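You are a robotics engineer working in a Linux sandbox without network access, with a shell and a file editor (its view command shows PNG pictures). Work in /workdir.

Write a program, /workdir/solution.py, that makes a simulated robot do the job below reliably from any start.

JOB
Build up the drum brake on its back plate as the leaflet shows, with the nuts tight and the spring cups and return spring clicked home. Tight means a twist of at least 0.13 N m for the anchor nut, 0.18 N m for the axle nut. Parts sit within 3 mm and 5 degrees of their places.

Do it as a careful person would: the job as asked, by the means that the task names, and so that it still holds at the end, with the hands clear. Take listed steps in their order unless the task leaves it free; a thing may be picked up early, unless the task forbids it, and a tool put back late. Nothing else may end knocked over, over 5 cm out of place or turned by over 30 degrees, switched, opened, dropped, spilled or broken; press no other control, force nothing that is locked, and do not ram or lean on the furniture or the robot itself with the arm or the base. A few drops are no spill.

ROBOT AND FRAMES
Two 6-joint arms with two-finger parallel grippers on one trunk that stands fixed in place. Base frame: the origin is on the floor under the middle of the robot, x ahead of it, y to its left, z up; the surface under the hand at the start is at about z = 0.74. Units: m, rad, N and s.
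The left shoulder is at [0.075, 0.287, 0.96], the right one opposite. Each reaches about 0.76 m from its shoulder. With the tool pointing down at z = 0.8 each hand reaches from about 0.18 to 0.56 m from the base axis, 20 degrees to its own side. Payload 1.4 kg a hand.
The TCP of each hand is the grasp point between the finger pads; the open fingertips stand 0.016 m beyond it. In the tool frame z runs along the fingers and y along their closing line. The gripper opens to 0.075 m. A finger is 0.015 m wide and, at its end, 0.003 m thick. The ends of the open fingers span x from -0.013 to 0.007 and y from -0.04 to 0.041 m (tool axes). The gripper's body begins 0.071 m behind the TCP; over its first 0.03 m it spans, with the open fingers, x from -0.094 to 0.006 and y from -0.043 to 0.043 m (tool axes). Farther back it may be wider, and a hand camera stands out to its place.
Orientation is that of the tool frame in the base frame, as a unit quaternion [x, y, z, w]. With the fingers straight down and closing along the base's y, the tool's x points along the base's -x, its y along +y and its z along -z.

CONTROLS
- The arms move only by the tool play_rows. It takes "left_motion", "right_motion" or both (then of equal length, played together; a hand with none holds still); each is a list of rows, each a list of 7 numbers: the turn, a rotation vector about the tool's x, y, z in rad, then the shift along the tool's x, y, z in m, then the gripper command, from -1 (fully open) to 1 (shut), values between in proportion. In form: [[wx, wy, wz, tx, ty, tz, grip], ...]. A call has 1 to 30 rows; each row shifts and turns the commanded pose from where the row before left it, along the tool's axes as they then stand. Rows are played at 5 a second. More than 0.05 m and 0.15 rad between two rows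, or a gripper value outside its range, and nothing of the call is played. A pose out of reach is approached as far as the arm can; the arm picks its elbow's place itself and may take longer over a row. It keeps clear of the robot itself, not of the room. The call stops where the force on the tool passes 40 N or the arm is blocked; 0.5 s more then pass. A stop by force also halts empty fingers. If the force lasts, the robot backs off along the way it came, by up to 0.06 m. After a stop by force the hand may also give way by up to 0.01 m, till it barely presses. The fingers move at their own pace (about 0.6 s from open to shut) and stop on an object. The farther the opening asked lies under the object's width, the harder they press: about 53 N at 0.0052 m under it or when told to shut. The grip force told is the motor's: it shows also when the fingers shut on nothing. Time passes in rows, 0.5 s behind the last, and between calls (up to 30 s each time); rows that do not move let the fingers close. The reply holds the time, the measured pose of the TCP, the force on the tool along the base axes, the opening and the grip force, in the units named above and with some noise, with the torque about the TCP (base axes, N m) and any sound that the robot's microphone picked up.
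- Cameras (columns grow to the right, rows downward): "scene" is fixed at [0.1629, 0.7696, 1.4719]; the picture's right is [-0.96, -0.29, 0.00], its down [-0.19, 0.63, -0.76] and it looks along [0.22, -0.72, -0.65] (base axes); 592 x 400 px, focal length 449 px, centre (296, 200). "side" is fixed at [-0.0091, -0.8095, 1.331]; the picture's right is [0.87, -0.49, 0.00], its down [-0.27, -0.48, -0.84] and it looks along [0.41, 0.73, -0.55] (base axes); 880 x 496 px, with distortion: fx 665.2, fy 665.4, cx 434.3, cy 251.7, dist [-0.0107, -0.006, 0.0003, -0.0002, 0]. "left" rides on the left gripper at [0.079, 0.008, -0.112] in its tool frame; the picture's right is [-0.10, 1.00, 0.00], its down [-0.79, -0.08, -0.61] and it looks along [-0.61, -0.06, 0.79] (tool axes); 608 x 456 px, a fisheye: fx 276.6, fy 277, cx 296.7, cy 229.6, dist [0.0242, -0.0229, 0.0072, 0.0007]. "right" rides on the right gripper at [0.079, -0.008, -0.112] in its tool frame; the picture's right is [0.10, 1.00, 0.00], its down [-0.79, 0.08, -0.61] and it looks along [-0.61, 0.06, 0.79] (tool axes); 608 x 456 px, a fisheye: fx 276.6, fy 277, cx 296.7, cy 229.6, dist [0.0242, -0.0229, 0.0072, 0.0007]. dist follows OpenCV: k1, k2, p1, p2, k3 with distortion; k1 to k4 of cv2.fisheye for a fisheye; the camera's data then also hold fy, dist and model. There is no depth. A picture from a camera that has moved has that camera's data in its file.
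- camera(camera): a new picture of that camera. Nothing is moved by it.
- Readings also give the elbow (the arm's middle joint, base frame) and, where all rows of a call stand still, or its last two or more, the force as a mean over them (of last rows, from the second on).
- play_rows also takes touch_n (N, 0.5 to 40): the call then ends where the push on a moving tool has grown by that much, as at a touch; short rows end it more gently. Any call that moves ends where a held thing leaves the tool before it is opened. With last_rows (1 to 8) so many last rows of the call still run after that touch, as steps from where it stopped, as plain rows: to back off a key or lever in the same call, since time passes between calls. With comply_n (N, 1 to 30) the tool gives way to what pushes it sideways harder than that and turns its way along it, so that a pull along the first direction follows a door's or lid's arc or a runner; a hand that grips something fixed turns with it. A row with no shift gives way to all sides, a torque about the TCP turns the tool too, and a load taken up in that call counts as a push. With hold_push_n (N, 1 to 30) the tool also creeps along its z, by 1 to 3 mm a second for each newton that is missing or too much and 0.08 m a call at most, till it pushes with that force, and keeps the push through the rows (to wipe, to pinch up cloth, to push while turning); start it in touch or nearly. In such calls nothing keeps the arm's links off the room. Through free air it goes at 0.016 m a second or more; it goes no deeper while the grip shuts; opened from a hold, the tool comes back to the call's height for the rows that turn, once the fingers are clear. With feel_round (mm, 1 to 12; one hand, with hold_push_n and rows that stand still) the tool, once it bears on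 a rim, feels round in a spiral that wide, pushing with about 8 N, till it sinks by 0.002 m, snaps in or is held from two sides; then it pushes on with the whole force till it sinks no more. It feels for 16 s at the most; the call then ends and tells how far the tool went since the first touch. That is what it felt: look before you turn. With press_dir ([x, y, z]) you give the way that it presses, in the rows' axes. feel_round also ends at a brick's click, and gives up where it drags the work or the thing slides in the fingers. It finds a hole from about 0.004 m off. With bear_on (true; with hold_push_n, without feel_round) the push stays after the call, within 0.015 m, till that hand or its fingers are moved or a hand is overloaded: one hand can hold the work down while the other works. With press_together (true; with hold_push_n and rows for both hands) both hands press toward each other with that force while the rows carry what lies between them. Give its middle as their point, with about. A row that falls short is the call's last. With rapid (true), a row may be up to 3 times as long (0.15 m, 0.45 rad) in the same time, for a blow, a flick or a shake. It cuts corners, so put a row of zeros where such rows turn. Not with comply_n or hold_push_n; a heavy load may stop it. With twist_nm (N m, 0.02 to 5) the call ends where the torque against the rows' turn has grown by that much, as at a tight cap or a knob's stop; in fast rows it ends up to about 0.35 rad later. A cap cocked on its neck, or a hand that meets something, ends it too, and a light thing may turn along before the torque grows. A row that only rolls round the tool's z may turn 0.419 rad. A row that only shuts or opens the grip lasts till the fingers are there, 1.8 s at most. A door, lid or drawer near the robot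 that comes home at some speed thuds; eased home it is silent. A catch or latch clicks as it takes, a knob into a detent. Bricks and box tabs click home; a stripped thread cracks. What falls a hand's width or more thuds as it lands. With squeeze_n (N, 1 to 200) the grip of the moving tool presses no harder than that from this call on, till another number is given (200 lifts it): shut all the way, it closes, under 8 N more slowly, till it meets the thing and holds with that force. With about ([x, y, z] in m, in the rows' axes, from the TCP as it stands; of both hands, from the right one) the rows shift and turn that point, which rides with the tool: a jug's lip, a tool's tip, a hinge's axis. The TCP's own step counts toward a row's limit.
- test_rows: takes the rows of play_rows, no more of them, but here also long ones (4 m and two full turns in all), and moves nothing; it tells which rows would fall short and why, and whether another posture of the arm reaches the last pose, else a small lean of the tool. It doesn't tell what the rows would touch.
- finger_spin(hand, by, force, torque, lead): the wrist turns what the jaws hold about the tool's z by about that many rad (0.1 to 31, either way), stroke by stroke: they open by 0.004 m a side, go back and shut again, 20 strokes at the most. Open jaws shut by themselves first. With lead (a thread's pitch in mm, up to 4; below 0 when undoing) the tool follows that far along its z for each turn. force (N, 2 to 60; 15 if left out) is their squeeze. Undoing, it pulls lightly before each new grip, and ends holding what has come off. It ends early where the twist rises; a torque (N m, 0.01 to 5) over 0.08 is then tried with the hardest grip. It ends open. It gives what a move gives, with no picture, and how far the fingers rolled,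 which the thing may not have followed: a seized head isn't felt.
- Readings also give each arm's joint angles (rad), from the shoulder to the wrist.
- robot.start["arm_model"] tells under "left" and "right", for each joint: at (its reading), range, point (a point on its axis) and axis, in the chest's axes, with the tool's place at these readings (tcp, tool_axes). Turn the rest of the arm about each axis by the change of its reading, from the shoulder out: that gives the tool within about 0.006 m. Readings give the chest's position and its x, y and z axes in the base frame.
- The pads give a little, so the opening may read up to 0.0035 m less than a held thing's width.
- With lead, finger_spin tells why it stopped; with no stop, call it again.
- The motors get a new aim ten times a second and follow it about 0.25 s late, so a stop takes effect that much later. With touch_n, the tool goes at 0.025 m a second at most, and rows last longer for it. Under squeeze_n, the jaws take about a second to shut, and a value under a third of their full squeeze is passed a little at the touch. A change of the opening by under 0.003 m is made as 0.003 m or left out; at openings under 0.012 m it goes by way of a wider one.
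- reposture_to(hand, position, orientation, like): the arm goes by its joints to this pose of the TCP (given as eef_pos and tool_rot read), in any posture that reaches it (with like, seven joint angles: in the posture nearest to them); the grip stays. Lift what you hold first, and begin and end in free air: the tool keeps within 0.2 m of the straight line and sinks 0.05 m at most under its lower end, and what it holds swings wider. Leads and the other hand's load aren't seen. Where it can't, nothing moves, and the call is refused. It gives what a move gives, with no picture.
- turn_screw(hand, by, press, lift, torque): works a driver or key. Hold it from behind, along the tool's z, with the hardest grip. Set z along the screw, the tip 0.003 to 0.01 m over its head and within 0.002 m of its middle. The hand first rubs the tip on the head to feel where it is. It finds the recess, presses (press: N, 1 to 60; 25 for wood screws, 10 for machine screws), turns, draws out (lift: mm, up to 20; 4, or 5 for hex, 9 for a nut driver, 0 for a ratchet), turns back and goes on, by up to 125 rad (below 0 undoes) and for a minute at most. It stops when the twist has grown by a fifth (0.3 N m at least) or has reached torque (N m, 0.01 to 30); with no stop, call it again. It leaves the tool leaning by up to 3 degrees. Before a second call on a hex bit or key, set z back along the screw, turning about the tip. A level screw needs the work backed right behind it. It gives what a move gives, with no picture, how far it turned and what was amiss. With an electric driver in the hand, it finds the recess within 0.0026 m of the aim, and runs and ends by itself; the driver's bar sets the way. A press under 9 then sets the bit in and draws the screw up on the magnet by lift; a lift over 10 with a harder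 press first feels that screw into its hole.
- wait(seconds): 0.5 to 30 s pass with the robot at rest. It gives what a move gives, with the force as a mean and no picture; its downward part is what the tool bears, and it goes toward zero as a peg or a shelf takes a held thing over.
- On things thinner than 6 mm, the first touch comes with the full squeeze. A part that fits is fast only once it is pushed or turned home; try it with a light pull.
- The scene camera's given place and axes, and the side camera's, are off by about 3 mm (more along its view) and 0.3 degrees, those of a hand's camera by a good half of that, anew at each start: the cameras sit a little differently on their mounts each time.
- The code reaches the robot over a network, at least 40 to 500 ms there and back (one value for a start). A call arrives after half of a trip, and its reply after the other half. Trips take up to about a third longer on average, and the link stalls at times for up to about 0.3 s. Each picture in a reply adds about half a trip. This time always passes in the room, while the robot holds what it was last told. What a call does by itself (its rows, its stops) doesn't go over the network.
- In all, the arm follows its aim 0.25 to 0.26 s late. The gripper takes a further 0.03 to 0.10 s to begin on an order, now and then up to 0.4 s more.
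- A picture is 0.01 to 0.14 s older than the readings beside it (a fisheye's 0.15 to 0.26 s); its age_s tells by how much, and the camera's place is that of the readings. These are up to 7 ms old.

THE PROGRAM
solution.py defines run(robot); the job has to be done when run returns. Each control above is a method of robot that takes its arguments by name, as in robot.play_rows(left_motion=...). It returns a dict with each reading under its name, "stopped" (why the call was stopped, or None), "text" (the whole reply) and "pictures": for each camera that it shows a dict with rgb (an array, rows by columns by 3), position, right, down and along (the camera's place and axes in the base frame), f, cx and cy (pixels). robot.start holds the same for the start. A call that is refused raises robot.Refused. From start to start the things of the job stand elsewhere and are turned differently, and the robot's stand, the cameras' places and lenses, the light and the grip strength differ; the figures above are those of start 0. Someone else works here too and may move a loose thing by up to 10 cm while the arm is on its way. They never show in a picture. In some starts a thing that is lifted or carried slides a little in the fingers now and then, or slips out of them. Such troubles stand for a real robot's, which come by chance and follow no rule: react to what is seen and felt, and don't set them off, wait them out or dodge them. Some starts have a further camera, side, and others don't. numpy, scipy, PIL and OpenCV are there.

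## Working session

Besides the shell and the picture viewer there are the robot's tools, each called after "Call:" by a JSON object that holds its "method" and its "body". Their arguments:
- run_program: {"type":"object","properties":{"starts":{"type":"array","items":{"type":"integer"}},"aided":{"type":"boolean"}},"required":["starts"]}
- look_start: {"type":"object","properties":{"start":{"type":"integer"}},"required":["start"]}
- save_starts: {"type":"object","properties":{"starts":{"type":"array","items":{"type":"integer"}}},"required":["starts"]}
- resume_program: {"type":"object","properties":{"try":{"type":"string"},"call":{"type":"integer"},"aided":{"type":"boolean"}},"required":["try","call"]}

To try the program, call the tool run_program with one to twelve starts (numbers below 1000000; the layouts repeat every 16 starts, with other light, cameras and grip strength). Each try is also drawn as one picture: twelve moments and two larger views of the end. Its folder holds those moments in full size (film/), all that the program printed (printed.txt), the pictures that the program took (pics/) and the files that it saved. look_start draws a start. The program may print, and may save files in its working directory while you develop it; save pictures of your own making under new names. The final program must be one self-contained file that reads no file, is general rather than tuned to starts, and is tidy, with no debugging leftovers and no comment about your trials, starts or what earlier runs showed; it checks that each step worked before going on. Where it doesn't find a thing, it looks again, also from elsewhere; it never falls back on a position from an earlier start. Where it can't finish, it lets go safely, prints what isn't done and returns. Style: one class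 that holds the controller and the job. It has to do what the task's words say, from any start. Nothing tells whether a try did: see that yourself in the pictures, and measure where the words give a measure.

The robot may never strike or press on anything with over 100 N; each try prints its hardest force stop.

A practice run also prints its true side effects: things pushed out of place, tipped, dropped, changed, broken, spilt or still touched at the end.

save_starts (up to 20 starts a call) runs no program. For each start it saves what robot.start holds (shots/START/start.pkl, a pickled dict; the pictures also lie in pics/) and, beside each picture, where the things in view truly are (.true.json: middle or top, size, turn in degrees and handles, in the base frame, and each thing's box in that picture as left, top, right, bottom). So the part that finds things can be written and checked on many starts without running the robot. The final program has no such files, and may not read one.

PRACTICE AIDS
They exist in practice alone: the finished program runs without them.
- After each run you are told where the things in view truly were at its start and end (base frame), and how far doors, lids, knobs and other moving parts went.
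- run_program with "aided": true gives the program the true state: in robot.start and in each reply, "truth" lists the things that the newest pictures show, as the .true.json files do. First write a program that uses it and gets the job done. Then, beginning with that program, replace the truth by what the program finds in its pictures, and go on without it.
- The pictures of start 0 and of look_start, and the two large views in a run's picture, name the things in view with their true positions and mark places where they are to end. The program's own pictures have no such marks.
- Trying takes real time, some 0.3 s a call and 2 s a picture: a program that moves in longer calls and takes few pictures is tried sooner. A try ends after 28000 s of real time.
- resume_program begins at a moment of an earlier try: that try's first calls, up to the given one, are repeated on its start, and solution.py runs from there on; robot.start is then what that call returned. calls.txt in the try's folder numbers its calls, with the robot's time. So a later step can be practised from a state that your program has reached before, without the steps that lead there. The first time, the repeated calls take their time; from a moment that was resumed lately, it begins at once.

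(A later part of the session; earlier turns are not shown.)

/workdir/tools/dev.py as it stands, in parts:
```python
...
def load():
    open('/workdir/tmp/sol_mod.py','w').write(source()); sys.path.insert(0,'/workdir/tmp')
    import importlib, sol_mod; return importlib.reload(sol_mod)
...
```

```bash
cd /workdir; cat tools/harness.py tools/build.py tools/runs.py tools/dev.py tools/ed.py tools/fake.py exp/survey.py; ls runs tmp | head -80
```

```text
# ---------------------------------------------------------------- development harness
import pickle, time, os, sys, traceback
cv2.setNumThreads(1)
def fmt(a):
    if isinstance(a,(float,np.floating)): return '%.3g'%a if abs(a)<100 else '%.0f'%a
    if isinstance(a,np.ndarray): return '['+' '.join('%.4g'%round(x,4) if np.abs(a).max()<1 and a.size!=6 else '%.2f'%x for x in a.ravel())+']'
    return str(a)
class Proxy:
    def __init__(s,r,job,first=0): s.r=r; s.n=first; s.job=job; s.start=r.start; s.Refused=r.Refused; s.truth=r.start.get('truth'); s.txt=open('replies.txt','w')
    def __getattr__(s,k):
        def f(**kw):
            out=getattr(s.r,k)(**kw); s.n+=1; s.truth=out.get('truth') or s.truth
            if k!='camera':
                s.txt.write('#%d %s %s\n%s\n'%(s.n,k,{a:(len(b) if isinstance(b,list) and len(b)!=3 else b) for a,b in kw.items()},'\n'.join(l for l in out['text'].split('\n') if not l.startswith(('left_','right_','chest','truth'))))); s.txt.flush()
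            return out
        return f
class Dev(BrakeBuilder):
    def __init__(s,robot):
        s.logf=open('log.txt','w'); s.t0=time.time(); s.kept=[]; BrakeBuilder.__init__(s,Proxy(robot,s))
    def note(s,*a): s.logf.write('%d %.0f %.0f '%(s.robot.n,s.reply['time_s'],time.time()-s.t0)+' '.join(map(fmt,a))+'\n'); s.logf.flush()
    def keep(s,v):
        v.n=s.robot.n; h=v.hand
        s.kept.append(dict(n=v.n,hand=h.name,joints=v.joints,lag=v.lag,width=v.width,pose=v.pose.copy(),tag=getattr(s,'tag',None),held=h.held and h.held.kind,grip=h.grip,truth=s.robot.truth,mounted=[(b.kind,b.pose.copy()) for b in s.mounted]))
    def dump(s):
        pickle.dump(dict(kept=s.kept,plate=s.plate.pose,hands={h.name:(h.model,h.mount) for h in s.hands},sightings=[{**vars(x),'hand':x.hand.name} for x in s.sightings]),open('state.pkl','wb'))
    def things(s):
        t=s.robot.truth; return t['things'] if isinstance(t,dict) else t
def run(robot):
    job=Dev(robot)
    try: experiment(job)
    except Exception: job.note(traceback.format_exc()); print(traceback.format_exc()[-400:])
    job.note('end',job.reply['time_s'],time.process_time()); job.dump()
import sys,re; sys.path.insert(0,'/workdir/tools')
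from dev import source
s=source()
if len(sys.argv)>1: s+=open('/workdir/tools/harness.py').read()+open(sys.argv[1]).read()
else: s=''.join(l for l in s.splitlines(True) if not l.rstrip().endswith('#dev'))
compile(s,'solution.py','exec'); open('/workdir/solution.py','w').write(s); print(len(s.splitlines()),'lines')
import sys; sys.path.insert(0,'/workdir/tools')
from dev import *
M=load(); R=M.Record; MM=1e-3; DEG=np.pi/180
class Stub:
    def __init__(s): s.start=pickle.load(open('/workdir/shots/0/start.pkl','rb'))
class Job(M.BrakeBuilder):
    def note(s,*a):
        if s.verbose: print(*[np.round(x,3) if isinstance(x,(float,np.ndarray,np.floating)) else x for x in a])
    def keep(s,v): pass
    verbose=False
_sh=None
def loadrun(run,repose=True,only=None,tail=False):
    global _sh
    if _sh is not None: Job.make_shapes=lambda s:_sh
    J=Job(Stub()); _sh=J.shapes; st=pickle.load(open(run+'/state.pkl','rb')); J.plate.pose=st['plate']; J.plate_guess=st['plate'][:3,3].copy(); H={h.name:h for h in J.hands}
    for n,h in H.items(): h.model,h.mount=st['hands'][n]
    J.sightings=[R(**{**x,'hand':H[x['hand']]}) for x in st['sightings']]
    V=[]; T={}
    F=sorted([f for f in glob.glob(run+'/pics/*.png') if f.endswith(('left.png','right.png')) and not os.path.basename(f).startswith('000')],key=lambda f:int(os.path.basename(f).split('_')[0]))
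    for k,f in zip(st['kept'],F[len(F)-len(st['kept']):] if tail else F):
        assert k['hand'] in f; f=[f]
        if only and not only(k): continue
        v=J.make_view(pic(f[0])); v.__dict__.update(k); v.hand=H[k['hand']]; v.lit=v.free.copy(); J.mask_gripper(v); v.f=f[0]
        if repose: J.repose(v)
        V.append(v); t=k['truth']
        for t in (t['things'] if isinstance(t,dict) else t or []): T[t['name'],tuple(t['centre'])]=t
    return J,V,list(T.values())
def zoom(J,v,c,half,px=300,gamma=0.8):
    # perspective crop looking at point c, up = world z
    d=c-v.pose[:3,3]; d/=np.linalg.norm(d); r=np.cross(d,[0,0,1]); r/=np.linalg.norm(r); u=np.cross(d,r); a=np.linspace(-half,half,px); A,B=np.meshgrid(a,a)
    im=J.sample(v.rgb,J.project(v,c+A[...,None]*r+B[...,None]*u),cv2.INTER_CUBIC)[:,:,::-1]
    return (255*(im/255.)**gamma).astype(np.uint8)
def ortho(J,v,pose,x0,x1,y0,y1,z=0,ppm=4,grid=10,gamma=0.8):
    # top view in the frame 'pose' (mm); x up, y left
    xs=np.arange(x1,x0,-1/ppm); ys=np.arange(y1,y0,-1/ppm); Y,X=np.meshgrid(ys,xs)
    im=J.sample(v.rgb,J.project(v,J.carry(pose,np.stack([X,Y,0*X+z],-1)*MM)),cv2.INTER_CUBIC)[:,:,::-1]
    im=(255*(im/255.)**gamma).astype(np.uint8).copy()
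    if grid:
        for x in range(int(np.ceil(x0/grid))*grid,int(x1)+1,grid):
            for y in range(int(np.ceil(y0/grid))*grid,int(y1)+1,grid):
                cv2.circle(im,(int(round((y1-y)*ppm)),int(round((x1-x)*ppm))),2 if x%50==0 and y%50==0 else 1,(0,255,255),-1)
            if x%(2*grid)==0: cv2.putText(im,str(x),(0,int((x1-x)*ppm)+4),0,.4,(0,0,255),1)
        for y in range(int(np.ceil(y0/grid))*grid,int(y1)+1,grid):
            if y%(2*grid)==0: cv2.putText(im,str(y),(int((y1-y)*ppm)-10,10),0,.4,(0,0,255),1)
    return im
def withfound(s,only=lambda k:k['tag']=='survey'):
    J,V,T=loadrun('runs/009_start%d'%s,only=only); f=pickle.load(open('tmp/found%d.pkl'%s,'rb'))
    J.boards=[J.body(*b) for b in f['boards']]; J.loose=[J.body(*b[:2]) for b in f['B'][:5]]
    for h,m in zip(J.hands,f['models']): h.model=m
    for v in V: J.repose(v)
    for v,p in zip([v for v in V if v.tag=='survey'],f['poses']): v.pose=p
    return J,V,T
import sys,glob,os,pickle,json
sys.path.insert(0,'/workdir/tools')
import numpy as np, cv2
from montage import montage
np.set_printoptions(precision=3,suppress=True,linewidth=200)
def source():
    fs=sorted(glob.glob('/workdir/src/[0-9]*.py')); return ''.join(open(f).read() for f in fs)
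def load():
    open('/workdir/tmp/sol_mod.py','w').write(source()); sys.path.insert(0,'/workdir/tmp')
    import importlib, sol_mod; return importlib.reload(sol_mod)
def pic(path):
    c=json.load(open(path.replace('.png','.json'))); c['rgb']=cv2.imread(path)[:,:,::-1].copy(); return c
def overlay(J,view,bodies,others=(),s=3,crop=None,gamma=0.8,size=None):
    e=J.visible_edges(view,bodies,others)
    if crop is None:
        if len(e.pixels)==0: crop=(0,0,608,300)
        elif size: c=((e.pixels.min(0)+e.pixels.max(0))/2).astype(int); crop=(max(0,c[0]-size//2),max(0,c[1]-size//2),max(0,c[0]-size//2)+size,max(0,c[1]-size//2)+size)
        else: a=np.maximum(e.pixels.min(0)-10,0).astype(int); b=(e.pixels.max(0)+10).astype(int); crop=(*a,*b)
    im=view.rgb[crop[1]:crop[3],crop[0]:crop[2],::-1]; im=(255*(im/255.)**gamma).astype(np.uint8)
    im=cv2.resize(im,None,fx=s,fy=s,interpolation=cv2.INTER_CUBIC)
    if len(e.pixels):
        sup=J.edge_support(view,e)[0]
        for p,k in zip(e.pixels,sup):
            q=((p-crop[:2]+0.5)*s-0.5); cv2.circle(im,tuple(np.round(q*16).astype(int)),12,(0,255,0) if k>0.4 else (0,0,255),-1,cv2.LINE_AA,4)
    return im
def sub(f,a,b):
    f='/workdir/'+f; s=open(f).read(); assert s.count(a)>=1,(f,a); open(f,'w').write(s.replace(a,b))
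def method(f,name,text):
    # replace a whole method (with decorator) by text
    import re
    f='/workdir/'+f; s=open(f).read(); m=re.search(r'(    @staticmethod\n)?    def %s\(.*?\n(?=\n    (?:def |@|# ---)|\n*\Z)'%name,s,re.S); assert m,name
    t=text.strip('\n'); open(f,'w').write(s[:m.start()]+t+'\n'+s[m.end():] if t else s[:m.start()]+s[m.end()+1:])
# kinematic stand-in robot that checks row limits; pictures come from a saved start
import sys; sys.path.insert(0,'/workdir/tools')
from dev import *; import base
class Fake:
    class Refused(Exception): pass
    def __init__(s,n):
        s.start=pickle.load(open('/workdir/shots/%d/start.pkl'%n,'rb')); s.t=0; s.n=n
        s.P={h:[np.array(s.start[h+'_eef_pos']),base.Rot.from_quat(s.start[h+'_tool_rot']).as_matrix(),.075] for h in('left','right')}
    def play_rows(s,**kw):
        for h in s.P:
            rows=kw.get(h+'_motion',[]); assert len(rows)<=30
            for r in rows:
                r=np.array(r); assert np.linalg.norm(r[:3])<.15 and np.linalg.norm(r[3:6])<.05,r
                p,R,_=s.P[h]; s.P[h]=[p+R@r[3:6],R@base.Rot.from_rotvec(r[:3]).as_matrix(),(1-r[6])/2*.075]; assert base.ik(h,*s.P[h][:2]) is not None,s.P[h]
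        s.t+=max(len(kw.get(h+'_motion',[])) for h in s.P)*.2+.8
        out=dict(stopped=None,text='',time_s=s.t)
        for h,(p,R,w) in s.P.items(): out.update({h+'_eef_pos':p,h+'_tool_rot':base.Rot.from_matrix(R).as_quat(),h+'_grip_width':w,h+'_contact_force':[0,0,0]})
        return out
    def camera(s,camera): return dict(pictures=s.start['pictures'],truth=json.load(open('/workdir/shots/%d/pics/000_%s.true.json'%(s.n,camera))))
if __name__=='__main__':
    g={}; exec(open('/workdir/solution.py').read(),g); os.makedirs('/workdir/tmp/fake',exist_ok=True); os.chdir('/workdir/tmp/fake')
    g['Dev'].sight_plate=lambda *a,**k:None; g['Dev'].calibrate_arms=lambda *a:None
    g['run'](Fake(int(sys.argv[1])))
def experiment(s):
runs:
002_start7
003_start0
004_start0
005_start13
005_start14
005_start4
005_start5
006_start0
006_start1
006_start16
006_start3
007_start0
007_start3
007_start4
008_start0
008_start1
008_start3
008_start5
009_start12
009_start13
009_start2
009_start4
009_start7
009_start9

tmp:
boards.pkl
fake
found12.pkl
found13.pkl
found2.pkl
found4.pkl
found7.pkl
found9.pkl
handview.py
kin.pkl
leaf.py
m.png
m2.png
pf0.pkl
pf1.pkl
pf16.pkl
pf3.pkl
ps.txt
sol_mod.py
springs.pkl
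t1.py
t10.py
t11.py
t12.py
t13.py
t14.py
t15.py
t16.py
t17.py
t18.py
t19.py
t2.py
t20.py
t3.py
t4.py
t5.py
t6.py
t7.py
t8.py
t9.py
```

View /workdir/start0/pics/000_scene.png

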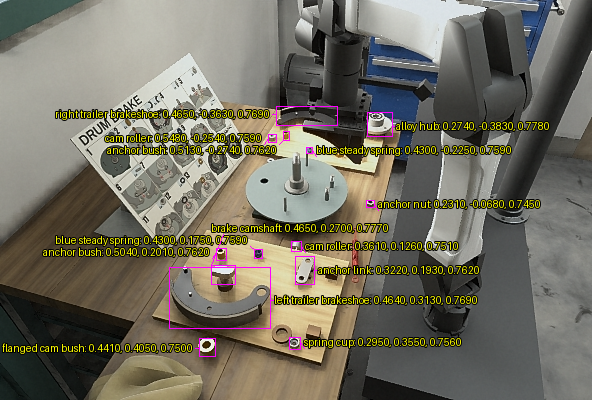

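View /workdir/tmp/m.png

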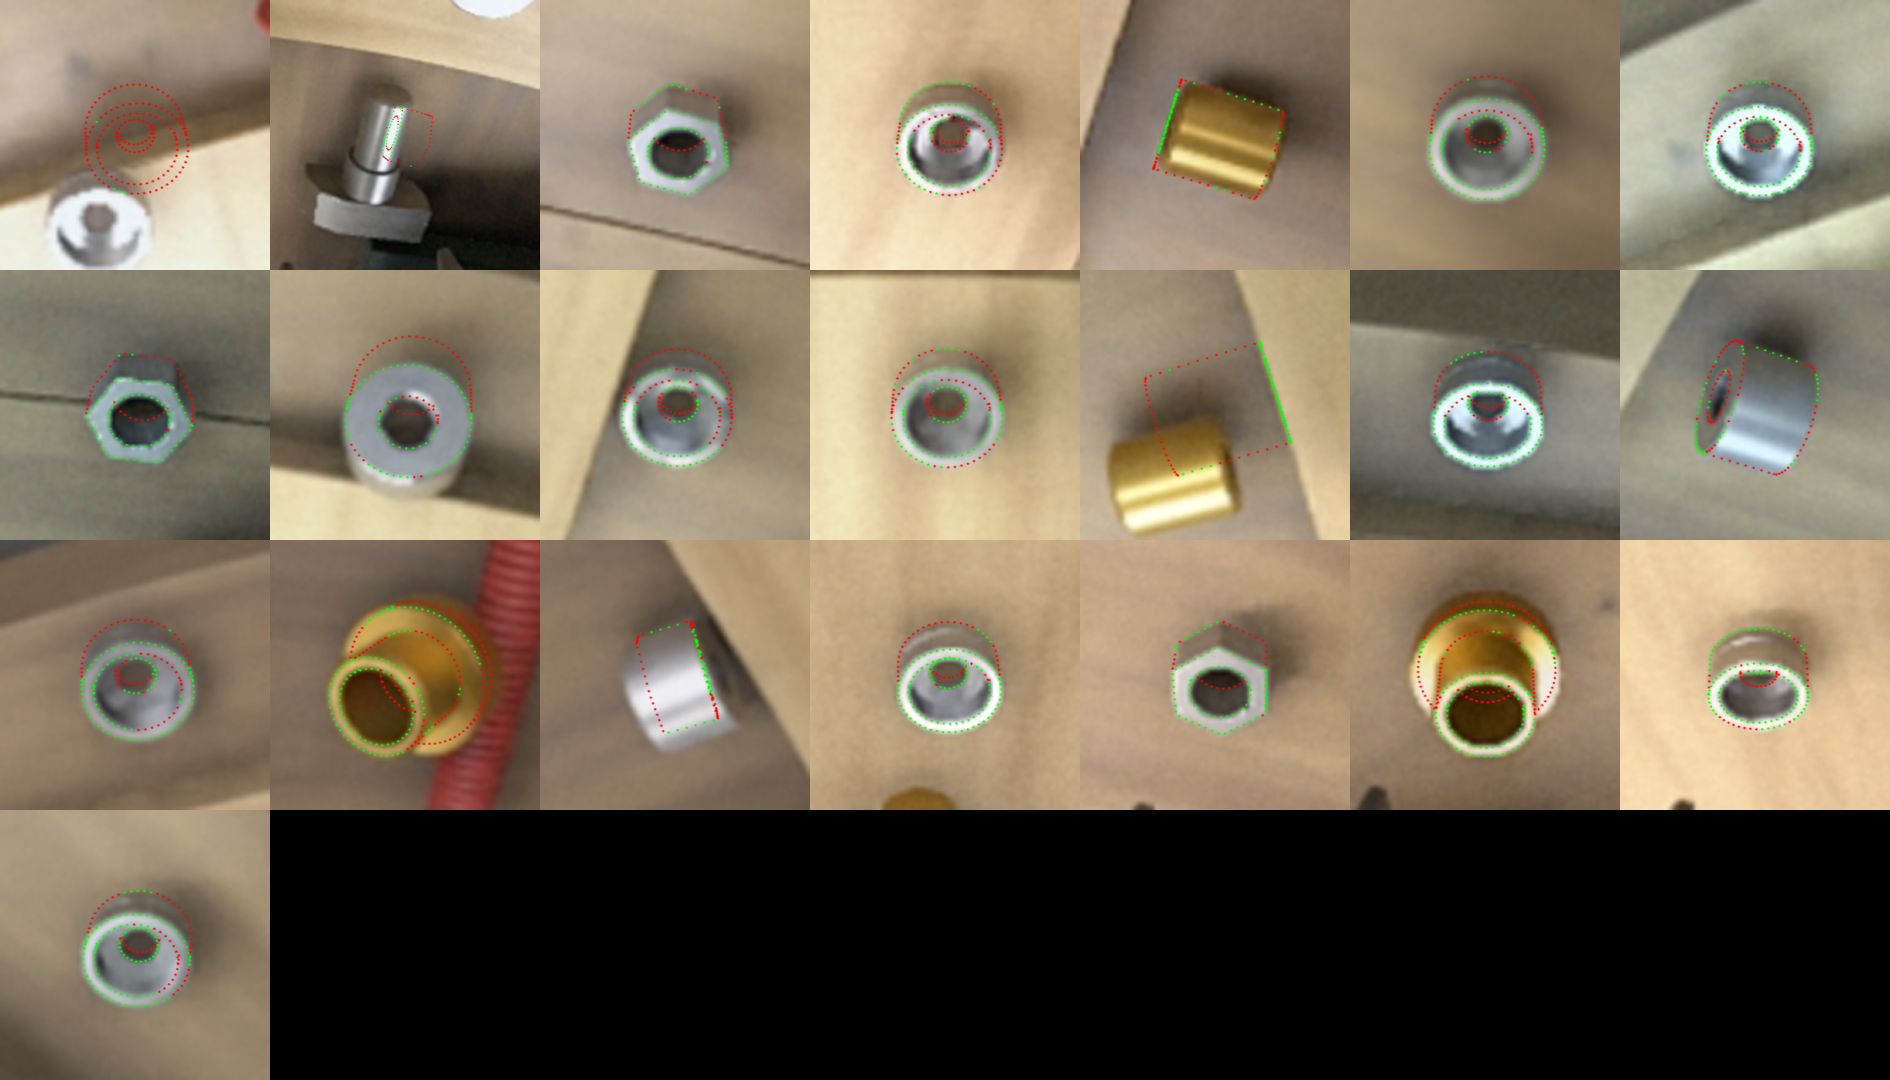

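```bash
cd /workdir; cat tmp/t18.py tmp/t20.py; tail -5 runs/009_start2/replies.txt; ls runs/009_start2; grep -v sight runs/009_start2/log.txt | head -50; python - <<'E'
import json
t=json.load(open('/workdir/shots/0/pics/000_scene.true.json'))
t=t['things'] if isinstance(t,dict) else t
for x in t: print(x['name'],x['centre'],x['size'])
E
```

```text
import sys,time; sys.path.insert(0,'/workdir/tools')
from runs import *
for s in (4,7,9,12,13):
    J,V,T=loadrun('runs/009_start%d'%s,only=lambda k:k['tag']=='survey')
    maps=J.edge_maps(V[:18]); J.find_boards(V,maps); maps=J.edge_maps(V[:18]); print(s,[round(b.score,2) for b in J.boards],end=' ')
    for k in M.LARGE:
        b=J.find_large(k,V,maps) if k!='return spring' else J.find_return_spring(V); J.loose.append(b[0]); print(k,np.round([x.score for x in b[:3]],2),(J.middle(b[0])/MM).round(),round(np.arccos(b[0].pose[2,2])/DEG),end='; ')
    print(); pickle.dump(dict(B=[(b.kind,b.pose,b.score) for b in J.loose],boards=[(b.kind,b.pose) for b in J.boards],poses=[v.pose for v in V],models=[h.model for h in J.hands]),open('tmp/found%d.pkl'%s,'wb'))
import sys,time; sys.path.insert(0,'/workdir/tools')
from runs import *
ims=[]
for s in (2,4,7,9,12,13):
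    J,V,T=withfound(s,only=None); big=list(J.loose)
    for v in V:
        if v.tag=='survey' or any(k in v.tag for k in('shoe','hub','link','blue','washer')): continue
        c=J.carry(v.pose@J.inverse(v.hand.mount),[.025,0,.05]); x=min([t for t in T if t['name']==v.tag],key=lambda t:np.linalg.norm(t['centre']-c))
        if x['tilt']==0 and not('cup' in v.tag or 'nut' in v.tag): continue
        bl=[b for b in J.blobs([v],[J.plate,*J.boards,*big]) if np.linalg.norm((b[1]-c)[:2])<.035]
        if not bl: print('no blob',x); continue
        t=time.time(); r=J.find_small([v],bl[0][1],[k for k in M.KINDS if k not in M.LARGE],(0,30,60,120,150,180) if x['tilt'] in(43,147) else None)
        print(len(ims),'%.2f'%bl[0][0],(x['name'][-9:]+' %d'%x['tilt']).ljust(14),*['%s/%.0f/%.2f/%.0f'%(b.kind,np.arccos(b.pose[2,2])/DEG,b.score,b.amount) for b in r[:3]],'%.1f'%(time.time()-t))
        ims.append(cv2.resize(overlay(J,v,r[:1] or [J.laid("cup",np.eye(3),bl[0][1],bl[0][1][2]-.007)],s=4,size=80 if 'shaft' not in v.tag else 140),(270,270),interpolation=cv2.INTER_AREA)); v.fields=None
montage(ims,'tmp/m.png',7)
time_s: 227.7
right joints allow a turn about the tool's z of: [2.094, -1.92]
#92 play_rows {'right_motion': 15}
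time_s: 232.1
right joints allow a turn about the tool's z of: [2.443, -1.92]
calls.txt
film
film.png
log.txt
pics
printed.txt
replies.txt
solution.py
state.pkl
4 4 9 plate 96.4 [0.4555 -0.0322 0.7919]
31 38 53 mount left [1.56 1.17 -0.91] 0.642
31 38 53 mount right [-2.95 -0.99 2.76] 0.637
31 38 53 calibrated 1 0.000414 [0.4563 -0.032 0.7918 0.017] [0.00 0.00 0.00 0.00 0.00 0.00] [-0.72 -0.51 0.17 0.70 1.01 0.70]
31 38 54 calibrated 2 0.00258 [0.4568 -0.0312 0.7918 0.0149] [2.57 -0.28 -0.50 -1.24 3.06 -1.18] [-0.66 -0.31 -0.14 0.82 1.06 0.89]
31 38 54 calibrated 3 0.768 [0.4572 -0.0291 0.7918 -0.0042] [2.08 -0.28 -0.48 -1.39 2.53 -2.67] [-0.32 0.13 -0.65 1.21 1.41 2.16]
31 38 54 calibrated 4 1.01 [0.4611 -0.0334 0.7913 -0.0211] [1.97 1.21 -2.73 -0.79 2.16 -3.67] [-0.94 0.21 -0.64 1.14 1.49 2.47]
31 38 55 calibrated 5 1.35 [0.4602 -0.0308 0.7911 -0.0215] [1.75 0.66 -1.66 -1.08 1.98 -3.87] [-0.57 0.24 -0.59 1.09 1.58 2.85]
31 38 55 calibrated 6 1.68 [0.4601 -0.0313 0.7911 -0.0219] [1.81 0.69 -1.71 -1.06 1.99 -3.84] [-0.68 0.25 -0.55 1.11 1.51 2.79]
31 38 55 calibrated 7 1.74 [0.46 -0.031 0.7912 -0.0216] [1.78 0.59 -1.57 -1.13 1.97 -3.83] [-0.65 0.26 -0.58 1.13 1.52 2.81]
31 38 55 calibrated 8 1.68 [0.4588 -0.0323 0.7913 -0.0249] [1.96 0.58 -1.57 -1.11 1.97 -3.83] [-0.73 -0.25 0.17 0.89 1.60 2.92]
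31 38 55 calibrated 9 1.82 [0.4592 -0.0328 0.7913 -0.0246] [2.00 0.69 -1.76 -1.03 1.98 -3.79] [-0.79 -0.22 0.09 0.90 1.56 2.83]
31 38 55 calibrated 10 1.68 [0.4589 -0.033 0.7913 -0.0253] [2.04 0.69 -1.75 -1.04 1.98 -3.79] [-0.81 -0.29 0.19 0.90 1.59 2.85]
31 38 55 calibrated 11 2.15 [0.459 -0.0325 0.7909 -0.0254] [1.98 0.68 -1.54 -1.17 1.93 -3.89] [-0.74 -0.21 0.17 0.84 1.61 2.91]
31 38 55 calibrated 12 1.89 [0.459 -0.0324 0.7909 -0.0254] [1.97 0.68 -1.57 -1.15 1.93 -3.89] [-0.73 -0.20 0.15 0.85 1.61 2.91]
31 38 56 calibrated 12 1.89 [0.459 -0.0324 0.7909 -0.0254] [1.97 0.68 -1.57 -1.15 1.93 -3.89] [-0.73 -0.20 0.15 0.85 1.61 2.91]
31 38 57 calibrated 12 1.84 [0.459 -0.0324 0.7909 -0.0255] [1.98 0.66 -1.55 -1.16 1.93 -3.89] [-0.73 -0.21 0.17 0.84 1.61 2.92]
32 48 61 route left 1.77 0.93
34 56 66 settle left [0.14 0.31 0.35 -0.09 0.16 0.10] [-1.73 -0.35 -4.74]
35 56 67 route left 0.354 0.93
36 62 71 settle left [-0.12 0.23 0.19 0.13 -0.08 0.05] [-0.43 2.05 -3.86]
37 62 73 route left 5 0.96
38 70 77 settle left [-0.03 0.16 -0.28 0.24 0.09 -0.08] [0.3264 0.7174 -0.0336]
39 70 80 route left 1.76 0.93
40 76 83 settle left [0.00 0.02 -0.01 -0.10 -0.23 0.04] [-0.1152 -0.9747 -0.0742]
41 76 85 route left 1.7 0.93
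42 81 88 route right 1.46 0.93
43 88 91 settle right [0.11 0.69 -0.66 0.35 -0.02 0.15] [-0.21 1.53 -3.03]
44 88 92 route right 5 0.96
46 96 97 settle right [-0.14 -0.15 0.67 -0.35 0.04 -0.10] [-0.57 -2.57 -2.34]
47 96 98 route right 5 0.96
48 103 102 settle right [-0.05 0.41 -0.75 0.55 -0.00 -0.07] [0.2729 -0.5392 -0.0506]
49 103 103 route right 0.535 0.93
50 110 107 settle right [0.01 0.23 -0.26 0.16 0.12 0.01] [0.2758 -0.1752 -0.9002]
51 110 109 route right 1.46 0.93
52 115 111 calibrated 20 3.65 [0.4583 -0.0294 0.789 -0.022] [1.68 0.09 -0.36 -1.82 1.97 -3.92] [-0.34 0.06 0.04 0.66 1.64 3.05]
52 115 112 route left 5 0
53 120 114 settle left [0.06 -0.13 0.16 -0.20 -0.27 -0.16] [-0.30 -1.14 -0.03]
54 120 116 route left 3 0.84
56 125 121 route left 3 0.84
58 131 126 route left 3 0.84
59 138 130 settle left [-0.06 -0.08 0.03 0.04 0.10 0.17] [0.1044 0.7192 0.4088]
60 138 132 route left 5 0.84
61 145 137 settle left [-0.05 0.23 0.04 0.14 -0.40 0.17] [-1.18 -1.52 -1.82]
62 145 139 route left 3 0.84
63 152 145 settle left [0.01 -0.01 0.13 -0.17 0.22 -0.29] [0.188 0.8883 -0.3348]
64 152 146 route left 3 0.84
65 158 151 settle left [0.09 0.20 0.17 -0.05 0.11 0.03] [-1.62 -0.25 -2.51]
66 158 152 route left 5 0.84
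68 161 155 route left 5 0
anchor bush [0.504, 0.201, 0.762] [0.017, 0.017, 0.019]
left trailer brakeshoe [0.464, 0.313, 0.769] [0.108, 0.193, 0.034]
cam roller [0.361, 0.126, 0.751] [0.021, 0.021, 0.014]
blue steady spring [0.43, 0.175, 0.759] [0.016, 0.015, 0.014]
anchor bush [0.513, -0.274, 0.762] [0.017, 0.017, 0.019]
right trailer brakeshoe [0.465, -0.363, 0.769] [0.108, 0.193, 0.034]
cam roller [0.548, -0.254, 0.759] [0.021, 0.021, 0.014]
blue steady spring [0.43, -0.225, 0.759] [0.016, 0.015, 0.014]
flanged cam bush [0.441, 0.405, 0.75] [0.028, 0.028, 0.021]
brake camshaft [0.465, 0.27, 0.777] [0.019, 0.042, 0.05]
anchor link [0.322, 0.193, 0.762] [0.072, 0.024, 0.005]
alloy hub [0.274, -0.383, 0.778] [0.096, 0.096, 0.052]
black axle washer [0.295, -0.24, 0.762] [0.036, 0.036, 0.004]
spring cup [0.295, 0.355, 0.756] [0.019, 0.019, 0.009]
anchor nut [0.231, -0.068, 0.745] [0.017, 0.02, 0.01]
spring cup [0.52, -0.161, 0.744] [0.019, 0.019, 0.009]
```

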